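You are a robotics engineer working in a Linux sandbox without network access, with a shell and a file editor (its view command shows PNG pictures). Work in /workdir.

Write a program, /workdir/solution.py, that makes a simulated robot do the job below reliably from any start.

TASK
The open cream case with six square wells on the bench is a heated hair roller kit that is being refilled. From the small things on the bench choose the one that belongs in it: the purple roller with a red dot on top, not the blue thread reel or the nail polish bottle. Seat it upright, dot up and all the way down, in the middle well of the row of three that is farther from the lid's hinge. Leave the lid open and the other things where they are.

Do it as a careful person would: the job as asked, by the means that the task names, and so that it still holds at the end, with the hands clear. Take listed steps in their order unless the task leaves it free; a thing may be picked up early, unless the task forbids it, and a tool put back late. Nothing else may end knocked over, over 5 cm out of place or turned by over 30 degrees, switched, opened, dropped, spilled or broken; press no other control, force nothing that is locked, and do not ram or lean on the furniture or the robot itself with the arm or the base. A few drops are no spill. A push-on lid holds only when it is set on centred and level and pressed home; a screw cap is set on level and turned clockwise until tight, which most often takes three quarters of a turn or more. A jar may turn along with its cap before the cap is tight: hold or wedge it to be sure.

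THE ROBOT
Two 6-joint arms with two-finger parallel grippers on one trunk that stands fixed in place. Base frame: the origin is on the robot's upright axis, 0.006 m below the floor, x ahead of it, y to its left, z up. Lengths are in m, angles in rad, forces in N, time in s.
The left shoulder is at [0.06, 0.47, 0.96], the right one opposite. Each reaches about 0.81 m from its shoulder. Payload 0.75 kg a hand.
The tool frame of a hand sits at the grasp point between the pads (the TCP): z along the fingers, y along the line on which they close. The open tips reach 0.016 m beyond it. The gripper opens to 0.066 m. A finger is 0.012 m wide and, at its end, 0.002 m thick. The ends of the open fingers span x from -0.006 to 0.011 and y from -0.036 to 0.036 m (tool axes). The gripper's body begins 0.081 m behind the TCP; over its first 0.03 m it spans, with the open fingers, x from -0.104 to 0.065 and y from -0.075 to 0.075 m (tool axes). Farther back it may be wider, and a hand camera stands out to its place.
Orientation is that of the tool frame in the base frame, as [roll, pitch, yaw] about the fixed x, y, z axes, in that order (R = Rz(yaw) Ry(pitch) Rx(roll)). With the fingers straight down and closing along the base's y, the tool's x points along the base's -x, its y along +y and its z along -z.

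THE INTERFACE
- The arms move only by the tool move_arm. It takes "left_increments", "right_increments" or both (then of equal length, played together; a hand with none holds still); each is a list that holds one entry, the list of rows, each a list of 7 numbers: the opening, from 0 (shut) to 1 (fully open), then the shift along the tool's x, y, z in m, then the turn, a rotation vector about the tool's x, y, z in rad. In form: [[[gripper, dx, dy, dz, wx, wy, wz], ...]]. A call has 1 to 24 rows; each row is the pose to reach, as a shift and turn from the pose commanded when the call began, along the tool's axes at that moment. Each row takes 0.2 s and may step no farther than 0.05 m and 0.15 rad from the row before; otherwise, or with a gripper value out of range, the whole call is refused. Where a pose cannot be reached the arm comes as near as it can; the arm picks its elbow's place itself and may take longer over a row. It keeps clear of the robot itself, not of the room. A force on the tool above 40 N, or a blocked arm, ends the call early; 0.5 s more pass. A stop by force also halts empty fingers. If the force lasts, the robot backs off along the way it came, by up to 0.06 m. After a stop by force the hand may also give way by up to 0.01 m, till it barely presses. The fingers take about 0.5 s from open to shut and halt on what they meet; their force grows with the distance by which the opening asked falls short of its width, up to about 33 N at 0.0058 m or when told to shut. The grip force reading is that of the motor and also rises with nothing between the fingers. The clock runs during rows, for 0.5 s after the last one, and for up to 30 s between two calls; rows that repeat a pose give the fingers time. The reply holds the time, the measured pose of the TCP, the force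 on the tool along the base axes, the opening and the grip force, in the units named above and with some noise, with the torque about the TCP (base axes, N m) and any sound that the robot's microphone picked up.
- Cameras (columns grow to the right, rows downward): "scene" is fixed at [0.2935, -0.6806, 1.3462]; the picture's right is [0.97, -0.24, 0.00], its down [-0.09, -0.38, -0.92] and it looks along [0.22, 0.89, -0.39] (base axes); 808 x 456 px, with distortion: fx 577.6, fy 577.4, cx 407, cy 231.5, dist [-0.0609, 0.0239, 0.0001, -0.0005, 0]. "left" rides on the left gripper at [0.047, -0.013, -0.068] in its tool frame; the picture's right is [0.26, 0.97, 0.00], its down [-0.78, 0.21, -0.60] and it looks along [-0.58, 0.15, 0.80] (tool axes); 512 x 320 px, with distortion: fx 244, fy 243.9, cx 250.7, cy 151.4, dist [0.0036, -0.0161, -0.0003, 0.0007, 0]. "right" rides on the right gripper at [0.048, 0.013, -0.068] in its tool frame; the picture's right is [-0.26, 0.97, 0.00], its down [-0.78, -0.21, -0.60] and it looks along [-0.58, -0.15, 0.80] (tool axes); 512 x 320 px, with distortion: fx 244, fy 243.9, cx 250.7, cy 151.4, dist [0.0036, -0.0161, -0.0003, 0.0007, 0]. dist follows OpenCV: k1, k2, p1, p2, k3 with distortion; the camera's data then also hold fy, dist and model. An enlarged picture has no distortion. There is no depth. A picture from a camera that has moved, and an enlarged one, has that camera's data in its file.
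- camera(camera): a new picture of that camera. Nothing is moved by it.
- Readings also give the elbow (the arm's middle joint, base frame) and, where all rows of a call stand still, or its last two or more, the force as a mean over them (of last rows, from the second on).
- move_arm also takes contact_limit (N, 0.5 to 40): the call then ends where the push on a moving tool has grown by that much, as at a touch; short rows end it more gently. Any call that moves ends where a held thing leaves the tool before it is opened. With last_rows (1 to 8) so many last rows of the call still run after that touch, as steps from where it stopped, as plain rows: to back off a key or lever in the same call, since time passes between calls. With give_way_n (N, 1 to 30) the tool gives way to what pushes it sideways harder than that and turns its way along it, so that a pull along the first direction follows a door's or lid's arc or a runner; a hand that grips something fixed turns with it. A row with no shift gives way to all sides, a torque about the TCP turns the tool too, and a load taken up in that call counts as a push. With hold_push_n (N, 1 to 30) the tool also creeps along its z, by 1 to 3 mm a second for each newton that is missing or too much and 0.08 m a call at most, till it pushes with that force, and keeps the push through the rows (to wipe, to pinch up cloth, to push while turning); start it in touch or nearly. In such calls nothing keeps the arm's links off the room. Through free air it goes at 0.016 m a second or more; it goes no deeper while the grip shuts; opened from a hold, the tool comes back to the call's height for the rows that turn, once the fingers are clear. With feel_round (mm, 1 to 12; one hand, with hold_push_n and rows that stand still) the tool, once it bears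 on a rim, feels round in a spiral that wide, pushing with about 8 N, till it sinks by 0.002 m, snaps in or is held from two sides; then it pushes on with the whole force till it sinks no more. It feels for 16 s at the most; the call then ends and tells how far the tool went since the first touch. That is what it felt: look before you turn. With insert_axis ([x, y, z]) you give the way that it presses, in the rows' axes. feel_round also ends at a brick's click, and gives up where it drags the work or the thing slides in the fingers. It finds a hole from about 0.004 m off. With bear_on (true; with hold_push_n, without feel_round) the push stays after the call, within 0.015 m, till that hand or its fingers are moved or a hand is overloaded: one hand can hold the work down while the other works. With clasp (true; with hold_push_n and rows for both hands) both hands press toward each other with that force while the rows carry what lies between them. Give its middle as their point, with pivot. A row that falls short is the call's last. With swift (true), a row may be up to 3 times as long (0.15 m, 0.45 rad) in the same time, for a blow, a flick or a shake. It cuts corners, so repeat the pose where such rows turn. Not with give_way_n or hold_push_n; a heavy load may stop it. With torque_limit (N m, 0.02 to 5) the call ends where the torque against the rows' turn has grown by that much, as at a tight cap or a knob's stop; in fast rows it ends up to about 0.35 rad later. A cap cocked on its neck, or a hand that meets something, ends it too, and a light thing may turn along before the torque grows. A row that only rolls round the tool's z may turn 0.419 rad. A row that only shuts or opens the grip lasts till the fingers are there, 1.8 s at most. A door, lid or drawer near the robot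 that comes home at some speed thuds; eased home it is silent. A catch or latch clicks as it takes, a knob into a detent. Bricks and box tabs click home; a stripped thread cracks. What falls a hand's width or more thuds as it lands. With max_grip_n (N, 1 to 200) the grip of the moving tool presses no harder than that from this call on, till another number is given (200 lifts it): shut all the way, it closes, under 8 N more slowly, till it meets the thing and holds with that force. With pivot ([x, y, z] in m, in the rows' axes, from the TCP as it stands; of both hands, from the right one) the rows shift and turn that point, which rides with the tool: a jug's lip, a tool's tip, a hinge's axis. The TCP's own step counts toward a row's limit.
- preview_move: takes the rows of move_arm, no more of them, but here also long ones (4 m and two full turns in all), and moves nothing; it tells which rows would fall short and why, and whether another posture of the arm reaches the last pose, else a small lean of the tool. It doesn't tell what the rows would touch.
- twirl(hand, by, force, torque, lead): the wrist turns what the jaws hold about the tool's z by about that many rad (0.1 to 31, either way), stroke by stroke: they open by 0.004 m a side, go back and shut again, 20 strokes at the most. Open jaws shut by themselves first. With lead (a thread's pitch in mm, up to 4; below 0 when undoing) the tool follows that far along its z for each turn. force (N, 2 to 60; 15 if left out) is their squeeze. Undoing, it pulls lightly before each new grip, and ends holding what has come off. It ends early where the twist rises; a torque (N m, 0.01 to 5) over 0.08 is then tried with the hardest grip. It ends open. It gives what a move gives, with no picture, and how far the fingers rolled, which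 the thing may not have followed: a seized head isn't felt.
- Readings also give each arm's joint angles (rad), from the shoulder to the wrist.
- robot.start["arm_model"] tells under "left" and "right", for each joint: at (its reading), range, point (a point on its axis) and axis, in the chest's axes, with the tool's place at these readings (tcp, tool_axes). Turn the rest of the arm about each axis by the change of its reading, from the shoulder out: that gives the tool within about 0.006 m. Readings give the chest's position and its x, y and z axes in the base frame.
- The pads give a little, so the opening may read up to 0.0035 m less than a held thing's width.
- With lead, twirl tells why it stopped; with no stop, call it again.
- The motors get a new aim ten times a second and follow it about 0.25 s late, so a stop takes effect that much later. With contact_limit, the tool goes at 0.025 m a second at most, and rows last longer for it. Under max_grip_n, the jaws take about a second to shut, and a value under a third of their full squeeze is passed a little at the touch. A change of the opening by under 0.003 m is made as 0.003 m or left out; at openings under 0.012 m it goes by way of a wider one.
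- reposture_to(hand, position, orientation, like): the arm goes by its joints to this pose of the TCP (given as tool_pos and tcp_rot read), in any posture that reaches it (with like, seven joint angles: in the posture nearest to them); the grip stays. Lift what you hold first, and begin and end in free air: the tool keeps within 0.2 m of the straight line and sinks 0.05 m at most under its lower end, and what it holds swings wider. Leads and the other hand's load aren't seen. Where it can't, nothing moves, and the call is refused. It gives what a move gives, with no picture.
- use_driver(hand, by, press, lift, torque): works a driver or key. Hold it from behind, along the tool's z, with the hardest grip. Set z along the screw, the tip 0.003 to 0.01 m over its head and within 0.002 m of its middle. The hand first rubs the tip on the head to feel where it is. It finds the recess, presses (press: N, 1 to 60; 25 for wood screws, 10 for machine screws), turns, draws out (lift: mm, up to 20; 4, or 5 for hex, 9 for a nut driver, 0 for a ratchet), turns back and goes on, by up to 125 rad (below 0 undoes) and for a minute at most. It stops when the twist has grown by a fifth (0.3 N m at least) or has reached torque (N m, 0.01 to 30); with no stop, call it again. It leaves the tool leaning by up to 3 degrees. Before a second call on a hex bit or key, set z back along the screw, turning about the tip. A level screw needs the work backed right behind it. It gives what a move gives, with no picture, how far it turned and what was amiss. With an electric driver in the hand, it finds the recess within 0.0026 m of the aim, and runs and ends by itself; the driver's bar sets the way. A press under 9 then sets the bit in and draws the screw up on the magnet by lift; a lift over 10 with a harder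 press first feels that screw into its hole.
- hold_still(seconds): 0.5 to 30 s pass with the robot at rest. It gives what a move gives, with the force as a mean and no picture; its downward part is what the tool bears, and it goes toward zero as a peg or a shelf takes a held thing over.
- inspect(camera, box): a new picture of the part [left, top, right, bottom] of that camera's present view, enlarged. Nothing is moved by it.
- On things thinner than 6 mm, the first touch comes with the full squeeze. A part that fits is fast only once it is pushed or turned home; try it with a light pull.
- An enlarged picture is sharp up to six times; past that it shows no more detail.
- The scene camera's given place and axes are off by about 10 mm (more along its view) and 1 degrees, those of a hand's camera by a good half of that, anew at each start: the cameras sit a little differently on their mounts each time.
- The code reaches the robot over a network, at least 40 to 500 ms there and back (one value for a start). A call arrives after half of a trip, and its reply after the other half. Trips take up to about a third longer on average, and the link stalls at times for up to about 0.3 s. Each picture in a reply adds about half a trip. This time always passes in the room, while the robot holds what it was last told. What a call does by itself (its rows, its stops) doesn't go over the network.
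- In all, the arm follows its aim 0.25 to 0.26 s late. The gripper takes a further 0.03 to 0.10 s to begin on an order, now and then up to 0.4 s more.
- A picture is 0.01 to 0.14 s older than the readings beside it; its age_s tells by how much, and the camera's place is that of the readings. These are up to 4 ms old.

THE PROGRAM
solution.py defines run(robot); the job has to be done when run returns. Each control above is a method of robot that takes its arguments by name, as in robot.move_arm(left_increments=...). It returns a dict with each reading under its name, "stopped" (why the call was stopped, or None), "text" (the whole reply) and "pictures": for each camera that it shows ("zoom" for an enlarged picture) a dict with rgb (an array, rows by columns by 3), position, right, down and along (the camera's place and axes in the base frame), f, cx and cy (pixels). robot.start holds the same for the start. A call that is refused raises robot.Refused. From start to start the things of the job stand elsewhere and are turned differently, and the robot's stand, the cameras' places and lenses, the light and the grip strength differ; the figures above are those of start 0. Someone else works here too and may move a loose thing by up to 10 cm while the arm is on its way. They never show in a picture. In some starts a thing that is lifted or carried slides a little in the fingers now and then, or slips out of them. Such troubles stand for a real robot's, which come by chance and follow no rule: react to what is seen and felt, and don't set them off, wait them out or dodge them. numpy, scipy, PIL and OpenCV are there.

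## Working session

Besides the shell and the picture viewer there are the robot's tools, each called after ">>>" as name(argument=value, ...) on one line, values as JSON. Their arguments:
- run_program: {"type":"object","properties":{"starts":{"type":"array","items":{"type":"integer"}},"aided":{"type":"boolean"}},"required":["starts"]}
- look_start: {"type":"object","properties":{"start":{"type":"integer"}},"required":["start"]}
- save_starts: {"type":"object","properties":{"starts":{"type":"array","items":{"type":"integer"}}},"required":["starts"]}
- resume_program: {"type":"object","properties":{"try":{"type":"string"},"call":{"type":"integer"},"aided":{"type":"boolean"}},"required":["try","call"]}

Start 0 reads:
t: 0.0
left_tool_pos: [0.27, 0.1069, 1.0855]
left_tcp_rot: [3.13, -0.007, 3.141]
left_ft_force: [-0.4, 0.1, 0.5]
left_ft_torque: [-0.03, -0.02, -0.02]
left_opening: 0.066
left_grip_force: 0.0
left_joint angles: [1.047, 0.229, 0.0, 1.187, 0.002, 1.74, 1.045]
left_elbow: [0.1231, 0.3611, 1.2391]
right_tool_pos: [0.3034, -0.1844, 1.086]
right_tcp_rot: [-3.133, -0.007, 3.141]
right_ft_force: [-0.2, -0.8, -0.1]
right_ft_torque: [0.01, 0.03, -0.02]
right_opening: 0.066
right_grip_force: 0.1
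right_joint angles: [0.866, 0.065, 0.0, 1.405, 0.0, 1.682, 0.866]
right_elbow: [0.1108, -0.41, 1.255]
chest position: [-0.0001, 0.0001, 0.9601]
chest axes: [[1.0, 0.0, 0.0], [0.0, 1.0, 0.0], [0.0, 0.0, 1.0]]
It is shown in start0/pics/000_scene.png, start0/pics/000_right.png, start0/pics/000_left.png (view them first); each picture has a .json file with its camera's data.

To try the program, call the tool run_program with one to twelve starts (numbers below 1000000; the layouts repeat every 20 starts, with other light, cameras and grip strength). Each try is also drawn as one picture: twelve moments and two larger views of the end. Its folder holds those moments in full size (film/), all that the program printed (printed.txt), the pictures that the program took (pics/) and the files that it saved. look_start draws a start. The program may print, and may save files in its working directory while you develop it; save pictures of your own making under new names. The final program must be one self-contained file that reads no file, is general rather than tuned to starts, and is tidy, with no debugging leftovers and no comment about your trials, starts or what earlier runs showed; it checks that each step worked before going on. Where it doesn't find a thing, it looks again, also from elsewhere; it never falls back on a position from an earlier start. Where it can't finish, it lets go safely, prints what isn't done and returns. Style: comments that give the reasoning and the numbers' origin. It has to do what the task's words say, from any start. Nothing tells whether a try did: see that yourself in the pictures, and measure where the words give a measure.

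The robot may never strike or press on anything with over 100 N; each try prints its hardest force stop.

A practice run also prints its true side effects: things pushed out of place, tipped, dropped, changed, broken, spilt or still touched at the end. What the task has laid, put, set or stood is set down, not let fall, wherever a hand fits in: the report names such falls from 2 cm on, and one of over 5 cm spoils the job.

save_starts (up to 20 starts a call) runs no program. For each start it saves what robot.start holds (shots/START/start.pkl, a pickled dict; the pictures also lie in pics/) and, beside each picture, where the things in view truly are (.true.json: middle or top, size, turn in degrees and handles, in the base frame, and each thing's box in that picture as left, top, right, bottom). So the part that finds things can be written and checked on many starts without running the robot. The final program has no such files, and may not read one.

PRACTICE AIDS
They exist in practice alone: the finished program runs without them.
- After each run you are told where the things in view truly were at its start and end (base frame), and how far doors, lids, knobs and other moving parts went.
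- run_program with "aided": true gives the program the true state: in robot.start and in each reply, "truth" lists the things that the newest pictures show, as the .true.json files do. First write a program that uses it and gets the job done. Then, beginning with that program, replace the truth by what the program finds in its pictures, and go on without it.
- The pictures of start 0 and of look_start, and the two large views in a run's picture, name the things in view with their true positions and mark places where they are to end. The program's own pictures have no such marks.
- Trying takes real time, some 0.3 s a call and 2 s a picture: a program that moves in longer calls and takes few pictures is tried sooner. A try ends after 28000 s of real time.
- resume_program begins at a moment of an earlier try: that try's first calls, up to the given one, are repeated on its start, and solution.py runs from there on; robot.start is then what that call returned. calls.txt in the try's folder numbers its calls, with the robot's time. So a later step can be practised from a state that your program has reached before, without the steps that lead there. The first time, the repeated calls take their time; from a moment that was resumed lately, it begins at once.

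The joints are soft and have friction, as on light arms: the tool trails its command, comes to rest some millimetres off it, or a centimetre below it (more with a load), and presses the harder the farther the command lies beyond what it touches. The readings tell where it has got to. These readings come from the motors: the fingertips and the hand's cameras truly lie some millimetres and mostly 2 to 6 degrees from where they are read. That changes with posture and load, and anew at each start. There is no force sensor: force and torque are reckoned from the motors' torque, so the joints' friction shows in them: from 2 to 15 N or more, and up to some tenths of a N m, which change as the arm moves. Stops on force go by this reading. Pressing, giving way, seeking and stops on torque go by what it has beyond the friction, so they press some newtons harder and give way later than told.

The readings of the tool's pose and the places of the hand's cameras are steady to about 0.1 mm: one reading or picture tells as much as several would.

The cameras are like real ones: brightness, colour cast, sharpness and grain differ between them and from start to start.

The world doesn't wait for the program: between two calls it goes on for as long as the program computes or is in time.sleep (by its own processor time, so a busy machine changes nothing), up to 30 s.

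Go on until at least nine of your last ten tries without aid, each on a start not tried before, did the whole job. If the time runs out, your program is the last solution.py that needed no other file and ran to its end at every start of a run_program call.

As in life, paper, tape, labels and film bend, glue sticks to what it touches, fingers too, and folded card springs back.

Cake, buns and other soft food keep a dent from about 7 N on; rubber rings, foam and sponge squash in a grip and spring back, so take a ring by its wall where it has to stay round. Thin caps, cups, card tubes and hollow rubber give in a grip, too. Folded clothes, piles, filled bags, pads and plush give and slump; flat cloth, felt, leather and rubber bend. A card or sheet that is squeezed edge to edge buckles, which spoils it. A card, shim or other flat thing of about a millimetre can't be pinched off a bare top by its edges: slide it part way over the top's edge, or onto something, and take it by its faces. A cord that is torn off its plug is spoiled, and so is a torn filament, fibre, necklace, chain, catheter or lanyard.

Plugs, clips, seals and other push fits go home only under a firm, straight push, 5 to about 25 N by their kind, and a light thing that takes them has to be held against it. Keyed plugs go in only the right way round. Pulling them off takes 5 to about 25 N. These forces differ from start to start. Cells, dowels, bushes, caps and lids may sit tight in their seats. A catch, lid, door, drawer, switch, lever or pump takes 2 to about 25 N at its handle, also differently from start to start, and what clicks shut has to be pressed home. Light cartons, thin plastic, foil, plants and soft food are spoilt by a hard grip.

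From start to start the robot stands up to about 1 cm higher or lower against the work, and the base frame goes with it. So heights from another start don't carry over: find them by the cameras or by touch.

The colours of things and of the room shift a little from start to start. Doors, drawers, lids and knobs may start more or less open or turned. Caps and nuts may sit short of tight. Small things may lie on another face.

```bash
cd /workdir; ls -laR . | head -50; for f in start0/pics/*.json; do echo $f; cat $f; echo; done; nproc; python3 -c "import cv2, scipy, numpy; print(cv2.__version__, scipy.__version__, numpy.__version__)"
```

```text
.:
total 16
drwxr-xr-x  4 agent agent 4096 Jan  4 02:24 .
drwxr-xr-x 22 root  root  4096 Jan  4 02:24 ..
drwxr-xr-x  2 agent agent 4096 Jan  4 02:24 pics
drwxr-xr-x  3 agent agent 4096 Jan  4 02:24 start0

./pics:
total 8
drwxr-xr-x 2 agent agent 4096 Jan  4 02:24 .
drwxr-xr-x 4 agent agent 4096 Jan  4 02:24 ..

./start0:
total 12
drwxr-xr-x 3 agent agent 4096 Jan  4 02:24 .
drwxr-xr-x 4 agent agent 4096 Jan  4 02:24 ..
drwxr-xr-x 2 agent agent 4096 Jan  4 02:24 pics

./start0/pics:
total 956
drwxr-xr-x 2 agent agent   4096 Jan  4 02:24 .
drwxr-xr-x 3 agent agent   4096 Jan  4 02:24 ..
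-rw-r--r-- 1 agent agent    277 Jan  1  1970 000_left.json
-rw-r--r-- 1 agent agent 248153 Jan  1  1970 000_left.png
-rw-r--r-- 1 agent agent    279 Jan  1  1970 000_right.json
-rw-r--r-- 1 agent agent 209308 Jan  1  1970 000_right.png
-rw-r--r-- 1 agent agent    275 Jan  1  1970 000_scene.json
-rw-r--r-- 1 agent agent 493335 Jan  1  1970 000_scene.png
start0/pics/000_left.json
{"position": [0.2234, 0.0937, 1.1551], "right": [-0.2571, 0.9663, 0.0119], "down": [0.7801, 0.2002, 0.5928], "along": [0.5704, 0.1618, -0.8052], "f": 244.0, "cx": 250.7, "cy": 151.4, "fy": 243.9, "dist": [0.0036, -0.0161, -0.0003, 0.0007, 0], "model": "radial", "age_s": 0.083}
start0/pics/000_right.json
{"position": [0.2561, -0.1701, 1.1532], "right": [0.2553, 0.9668, -0.0112], "down": [0.7801, -0.1993, 0.593], "along": [0.5711, -0.1602, -0.8051], "f": 244.0, "cx": 250.7, "cy": 151.4, "fy": 243.9, "dist": [0.0036, -0.0161, -0.0003, 0.0007, 0], "model": "radial", "age_s": 0.069}
start0/pics/000_scene.json
{"position": [0.2935, -0.6806, 1.3462], "right": [0.9717, -0.236, 0.0], "down": [-0.0928, -0.3819, -0.9195], "along": [0.217, 0.8935, -0.393], "f": 577.6, "cx": 407.0, "cy": 231.5, "fy": 577.4, "dist": [-0.0609, 0.0239, 0.0001, -0.0005, 0], "model": "radial", "age_s": 0.073}
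2
4.12.0 1.16.1 2.3.5
```

View /workdir/start0/pics/000_scene.png

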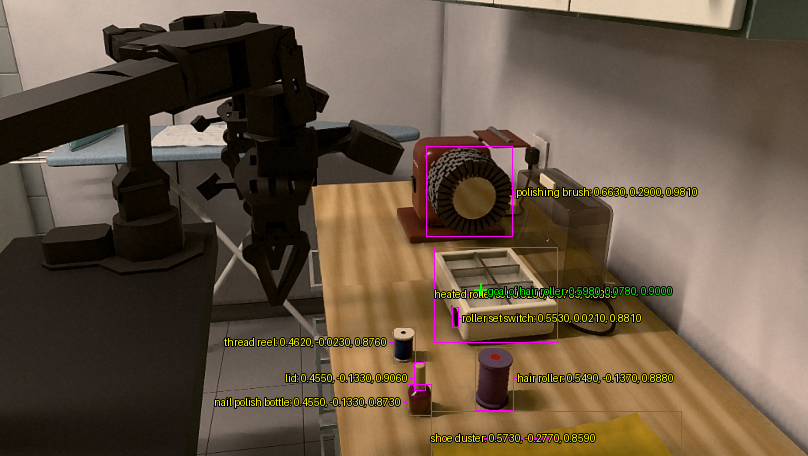

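View /workdir/start0/pics/000_right.png

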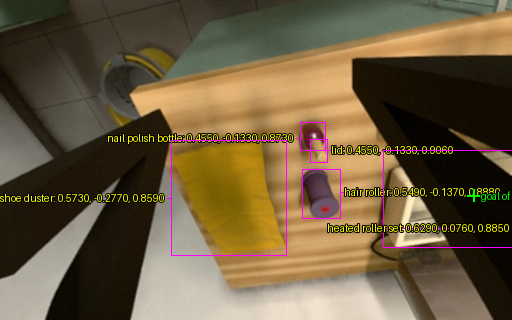

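View /workdir/start0/pics/000_left.png

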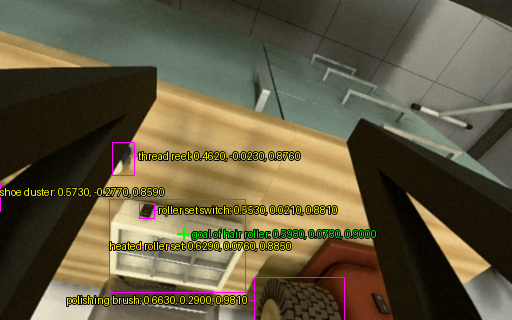

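>>> save_starts(starts=[0,1,2,3,4,5,6,7,8,9,10,11,12,13,14,15,16,17,18,19])

```text
shots/0: start.pkl, pics/000_scene.true.json, pics/000_right.true.json, pics/000_left.true.json
shots/1: start.pkl, pics/000_scene.true.json, pics/000_right.true.json, pics/000_left.true.json
shots/2: start.pkl, pics/000_scene.true.json, pics/000_right.true.json, pics/000_left.true.json
shots/3: start.pkl, pics/000_scene.true.json, pics/000_right.true.json, pics/000_left.true.json
shots/4: start.pkl, pics/000_scene.true.json, pics/000_right.true.json, pics/000_left.true.json
shots/5: start.pkl, pics/000_scene.true.json, pics/000_right.true.json, pics/000_left.true.json
shots/6: start.pkl, pics/000_scene.true.json, pics/000_right.true.json, pics/000_left.true.json
shots/7: start.pkl, pics/000_scene.true.json, pics/000_right.true.json, pics/000_left.true.json
shots/8: start.pkl, pics/000_scene.true.json, pics/000_right.true.json, pics/000_left.true.json
shots/9: start.pkl, pics/000_scene.true.json, pics/000_right.true.json, pics/000_left.true.json
shots/10: start.pkl, pics/000_scene.true.json, pics/000_right.true.json, pics/000_left.true.json
shots/11: start.pkl, pics/000_scene.true.json, pics/000_right.true.json, pics/000_left.true.json
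shots/12: start.pkl, pics/000_scene.true.json, pics/000_right.true.json, pics/000_left.true.json
shots/13: start.pkl, pics/000_scene.true.json, pics/000_right.true.json, pics/000_left.true.json
shots/14: start.pkl, pics/000_scene.true.json, pics/000_right.true.json, pics/000_left.true.json
shots/15: start.pkl, pics/000_scene.true.json, pics/000_right.true.json, pics/000_left.true.json
shots/16: start.pkl, pics/000_scene.true.json, pics/000_right.true.json, pics/000_left.true.json
shots/17: start.pkl, pics/000_scene.true.json, pics/000_right.true.json, pics/000_left.true.json
shots/18: start.pkl, pics/000_scene.true.json, pics/000_right.true.json, pics/000_left.true.json
shots/19: start.pkl, pics/000_scene.true.json, pics/000_right.true.json, pics/000_left.true.json
```

```bash
cd /workdir; ls shots/0 shots/0/pics; cat shots/0/pics/000_scene.true.json; python3 -c "
import pickle
s=pickle.load(open('shots/0/start.pkl','rb'))
for k,v in s.items():
    if k=='pictures':
        for c,p in v.items(): print(c,{a:(b if a!='rgb' else b.shape) for a,b in p.items()})
    else: print(k,repr(v))
"
```

```text
shots/0:
pics
start.pkl

shots/0/pics:
000_left.json
000_left.png
000_left.true.json
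000_right.json
000_right.png
000_right.true.json
000_scene.json
000_scene.png
000_scene.true.json
{"time_s": 0.0, "things": [{"name": "hair roller", "centre": [0.549, -0.137, 0.888], "size": [0.042, 0.042, 0.064], "yaw": -27.0, "tilt": 0, "foot_top_z": [0.856, 0.92], "box": [475, 347, 513, 410]}, {"name": "roller set front middle well", "top": [0.598, 0.078, 0.9], "size": [0.052, 0.053], "yaw": -94.0}, {"name": "lid", "centre": [0.455, -0.133, 0.906], "size": [0.015, 0.015, 0.032], "yaw": 176.0, "tilt": 0, "foot_top_z": [0.89, 0.922], "box": [414, 362, 425, 390]}, {"name": "nail polish bottle", "centre": [0.455, -0.133, 0.873], "size": [0.028, 0.028, 0.034], "yaw": 176.0, "tilt": 0, "foot_top_z": [0.856, 0.89], "box": [407, 384, 431, 415]}, {"name": "thread reel", "centre": [0.462, -0.023, 0.876], "size": [0.03, 0.029, 0.04], "yaw": 176.0, "tilt": 0, "foot_top_z": [0.856, 0.896], "box": [393, 327, 415, 363]}, {"name": "roller set switch", "centre": [0.553, 0.021, 0.881], "handles": [[0.548, 0.022, 0.888]], "moves": "turns", "axis": [0.06, 1.0, 0.0], "pivot": [0.555, 0.021, 0.882], "now": -0.0, "shut_open": [0.0, 16.0], "box": [452, 307, 458, 327]}, {"name": "shoe duster", "centre": [0.573, -0.277, 0.859], "corners": [[0.441, -0.335, 0.859], [0.698, -0.343, 0.861], [0.707, -0.212, 0.86], [0.45, -0.203, 0.859]], "top_z": 0.861, "own_corners": [[0.707, -0.212, 0.86], [0.45, -0.203, 0.859], [0.441, -0.335, 0.859], [0.698, -0.343, 0.861]], "lies_open": 1.0, "box": [431, 411, 681, 469]}, {"name": "heated roller set", "centre": [0.629, 0.076, 0.885], "size": [0.2, 0.14, 0.058], "yaw": -94.0, "tilt": 0, "foot_top_z": [0.856, 0.914], "box": [434, 247, 557, 342]}, {"name": "polishing brush", "centre": [0.663, 0.29, 0.981], "moves": "turns", "axis": [-0.06, -1.0, 0.0], "pivot": [0.664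, 0.315, 0.981], "now": 0.0, "shut_open": [0.0, 360.0], "box": [426, 146, 512, 236]}]}stopped None
text 't: 0.0\nleft_tool_pos: [0.27, 0.1069, 1.0855]\nleft_tcp_rot: [3.13, -0.007, 3.141]\nleft_ft_force: [-0.4, 0.1, 0.5]\nleft_ft_torque: [-0.03, -0.02, -0.02]\nleft_opening: 0.066\nleft_grip_force: 0.0\nleft_joint angles: [1.047, 0.229, 0.0, 1.187, 0.002, 1.74, 1.045]\nleft_elbow: [0.1231, 0.3611, 1.2391]\nright_tool_pos: [0.3034, -0.1844, 1.086]\nright_tcp_rot: [-3.133, -0.007, 3.141]\nright_ft_force: [-0.2, -0.8, -0.1]\nright_ft_torque: [0.01, 0.03, -0.02]\nright_opening: 0.066\nright_grip_force: 0.1\nright_joint angles: [0.866, 0.065, 0.0, 1.405, 0.0, 1.682, 0.866]\nright_elbow: [0.1108, -0.41, 1.255]\nchest position: [-0.0001, 0.0001, 0.9601]\nchest axes: [[1.0, 0.0, 0.0], [0.0, 1.0, 0.0], [0.0, 0.0, 1.0]]'
t 0.0
left_tool_pos [0.27, 0.1069, 1.0855]
left_tcp_rot [3.13, -0.007, 3.141]
left_ft_force [-0.4, 0.1, 0.5]
left_ft_torque [-0.03, -0.02, -0.02]
left_opening 0.066
left_grip_force 0.0
left_joint angles [1.047, 0.229, 0.0, 1.187, 0.002, 1.74, 1.045]
left_elbow [0.1231, 0.3611, 1.2391]
right_tool_pos [0.3034, -0.1844, 1.086]
right_tcp_rot [-3.133, -0.007, 3.141]
right_ft_force [-0.2, -0.8, -0.1]
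right_ft_torque [0.01, 0.03, -0.02]
right_opening 0.066
right_grip_force 0.1
right_joint angles [0.866, 0.065, 0.0, 1.405, 0.0, 1.682, 0.866]
right_elbow [0.1108, -0.41, 1.255]
chest position [-0.0001, 0.0001, 0.9601]
chest axes [[1.0, 0.0, 0.0], [0.0, 1.0, 0.0], [0.0, 0.0, 1.0]]
scene {'position': array([ 0.2935, -0.6806,  1.3462]), 'right': array([ 0.9717, -0.236 ,  0.    ]), 'down': array([-0.0928, -0.3819, -0.9195]), 'along': array([ 0.217 ,  0.8935, -0.393 ]), 'f': 577.6, 'cx': 407.0, 'cy': 231.5, 'fy': 577.4, 'dist': array([-0.0609,  0.0239,  0.0001, -0.0005,  0.    ]), 'model': 'radial', 'age_s': 0.073, 'rgb': (456, 808, 3)}
right {'position': array([ 0.2561, -0.1701,  1.1532]), 'right': array([ 0.2553,  0.9668, -0.0112]), 'down': array([ 0.7801, -0.1993,  0.593 ]), 'along': array([ 0.5711, -0.1602, -0.8051]), 'f': 244.0, 'cx': 250.7, 'cy': 151.4, 'fy': 243.9, 'dist': array([ 0.0036, -0.0161, -0.0003,  0.0007,  0.    ]), 'model': 'radial', 'age_s': 0.069, 'rgb': (320, 512, 3)}
left {'position': array([0.2234, 0.0937, 1.1551]), 'right': array([-0.2571,  0.9663,  0.0119]), 'down': array([0.7801, 0.2002, 0.5928]), 'along': array([ 0.5704,  0.1618, -0.8052]), 'f': 244.0, 'cx': 250.7, 'cy': 151.4, 'fy': 243.9, 'dist': array([ 0.0036, -0.0161, -0.0003,  0.0007,  0.    ]), 'model': 'radial', 'age_s': 0.083, 'rgb': (320, 512, 3)}
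arm_model {'left': {'at': [1.0465, 0.22916, 0.0, 1.1863, 0.00087, 1.74062, 1.04563], 'range': [[-3.05433, 3.05433], [-1.81514, 1.22173], [0.0, 0.0], [0.03491, 3.10669], [-3.05433, 3.05433], [-1.8326, 2.19911], [-3.05433, 3.05433]], 'point': [[0.06, 0.47, -0.0481], [0.06, 0.47, 0.0], [0.06, 0.47, 0.0], [0.1232, 0.3608, 0.2786], [0.2221, 0.1898, 0.3096], [0.2715, 0.1042, 0.325], [0.2707, 0.1055, 0.2203]], 'axis': [[0.0, 0.0, -1.0], [0.8657, 0.5006, 0.0], [0.0, 0.0, 0.0], [0.8657, 0.5006, 0.0], [-0.4946, 0.8552, -0.1547], [0.8657, 0.5005, -0.0009], [0.0081, -0.0121, 0.9999]], 'slides': [False, False, False, False, False, False, False], 'tcp': [0.27, 0.1067, 0.1253], 'tool_axes': [[-1.0, 0.0001, 0.0073], [0.0002, 0.9999, 0.0121], [-0.0073, 0.0121, -0.9999]]}, 'right': {'at': [0.86533, 0.0651, 0.0, 1.40464, 0.00052, 1.68302, 0.86516], 'range': [[-3.05433, 3.05433], [-1.81514, 1.22173], [0.0, 0.0], [0.03491, 3.10669], [-3.05433, 3.05433], [-1.8326, 2.19911], [-3.05433, 3.05433]], 'point': [[0.06, -0.47, -0.048], [0.06, -0.47, 0.0], [0.06, -0.47, 0.0], [0.1112, -0.4099, 0.2955], [0.2402, -0.2584, 0.3157], [0.3047, -0.1827, 0.3258], [0.3039, -0.1835, 0.221]], 'axis': [[0.0, 0.0, 1.0], [-0.7613, 0.6484, 0.0], [0.0, 0.0, 0.0], [-0.7613, 0.6484, 0.0], [0.6451, 0.7574, 0.1009], [-0.7613, 0.6483, 0.0005], [-0.0075, -0.0081, -0.9999]], 'slides': [False, False, False, False, False, False, False], 'tcp': [0.3033, -0.1843, 0.126], 'tool_axes': [[-1.0, 0.0006, 0.0067], [0.0006, 1.0, -0.0081], [-0.0067, -0.0081, -0.9999]]}}
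```

```bash
cd /workdir; mkdir -p dev; cat > dev/mont.py <<'E'
import pickle,cv2,numpy as np
for part in range(2):
    ims=[]
    for i in range(part*10,part*10+10):
        s=pickle.load(open(f'shots/{i}/start.pkl','rb'))
        im=s['pictures']['scene']['rgb'][100:,250:,::-1].copy()
        cv2.putText(im,str(i),(5,25),0,0.9,(0,255,0),2)
        ims.append(im)
    ims+= [np.zeros_like(im)]*2
    cv2.imwrite(f'dev/m{part}.png',np.vstack([np.hstack(ims[j*3:j*3+3]) for j in range(4)]))
E
python3 dev/mont.py
```

```text
(no output)
```

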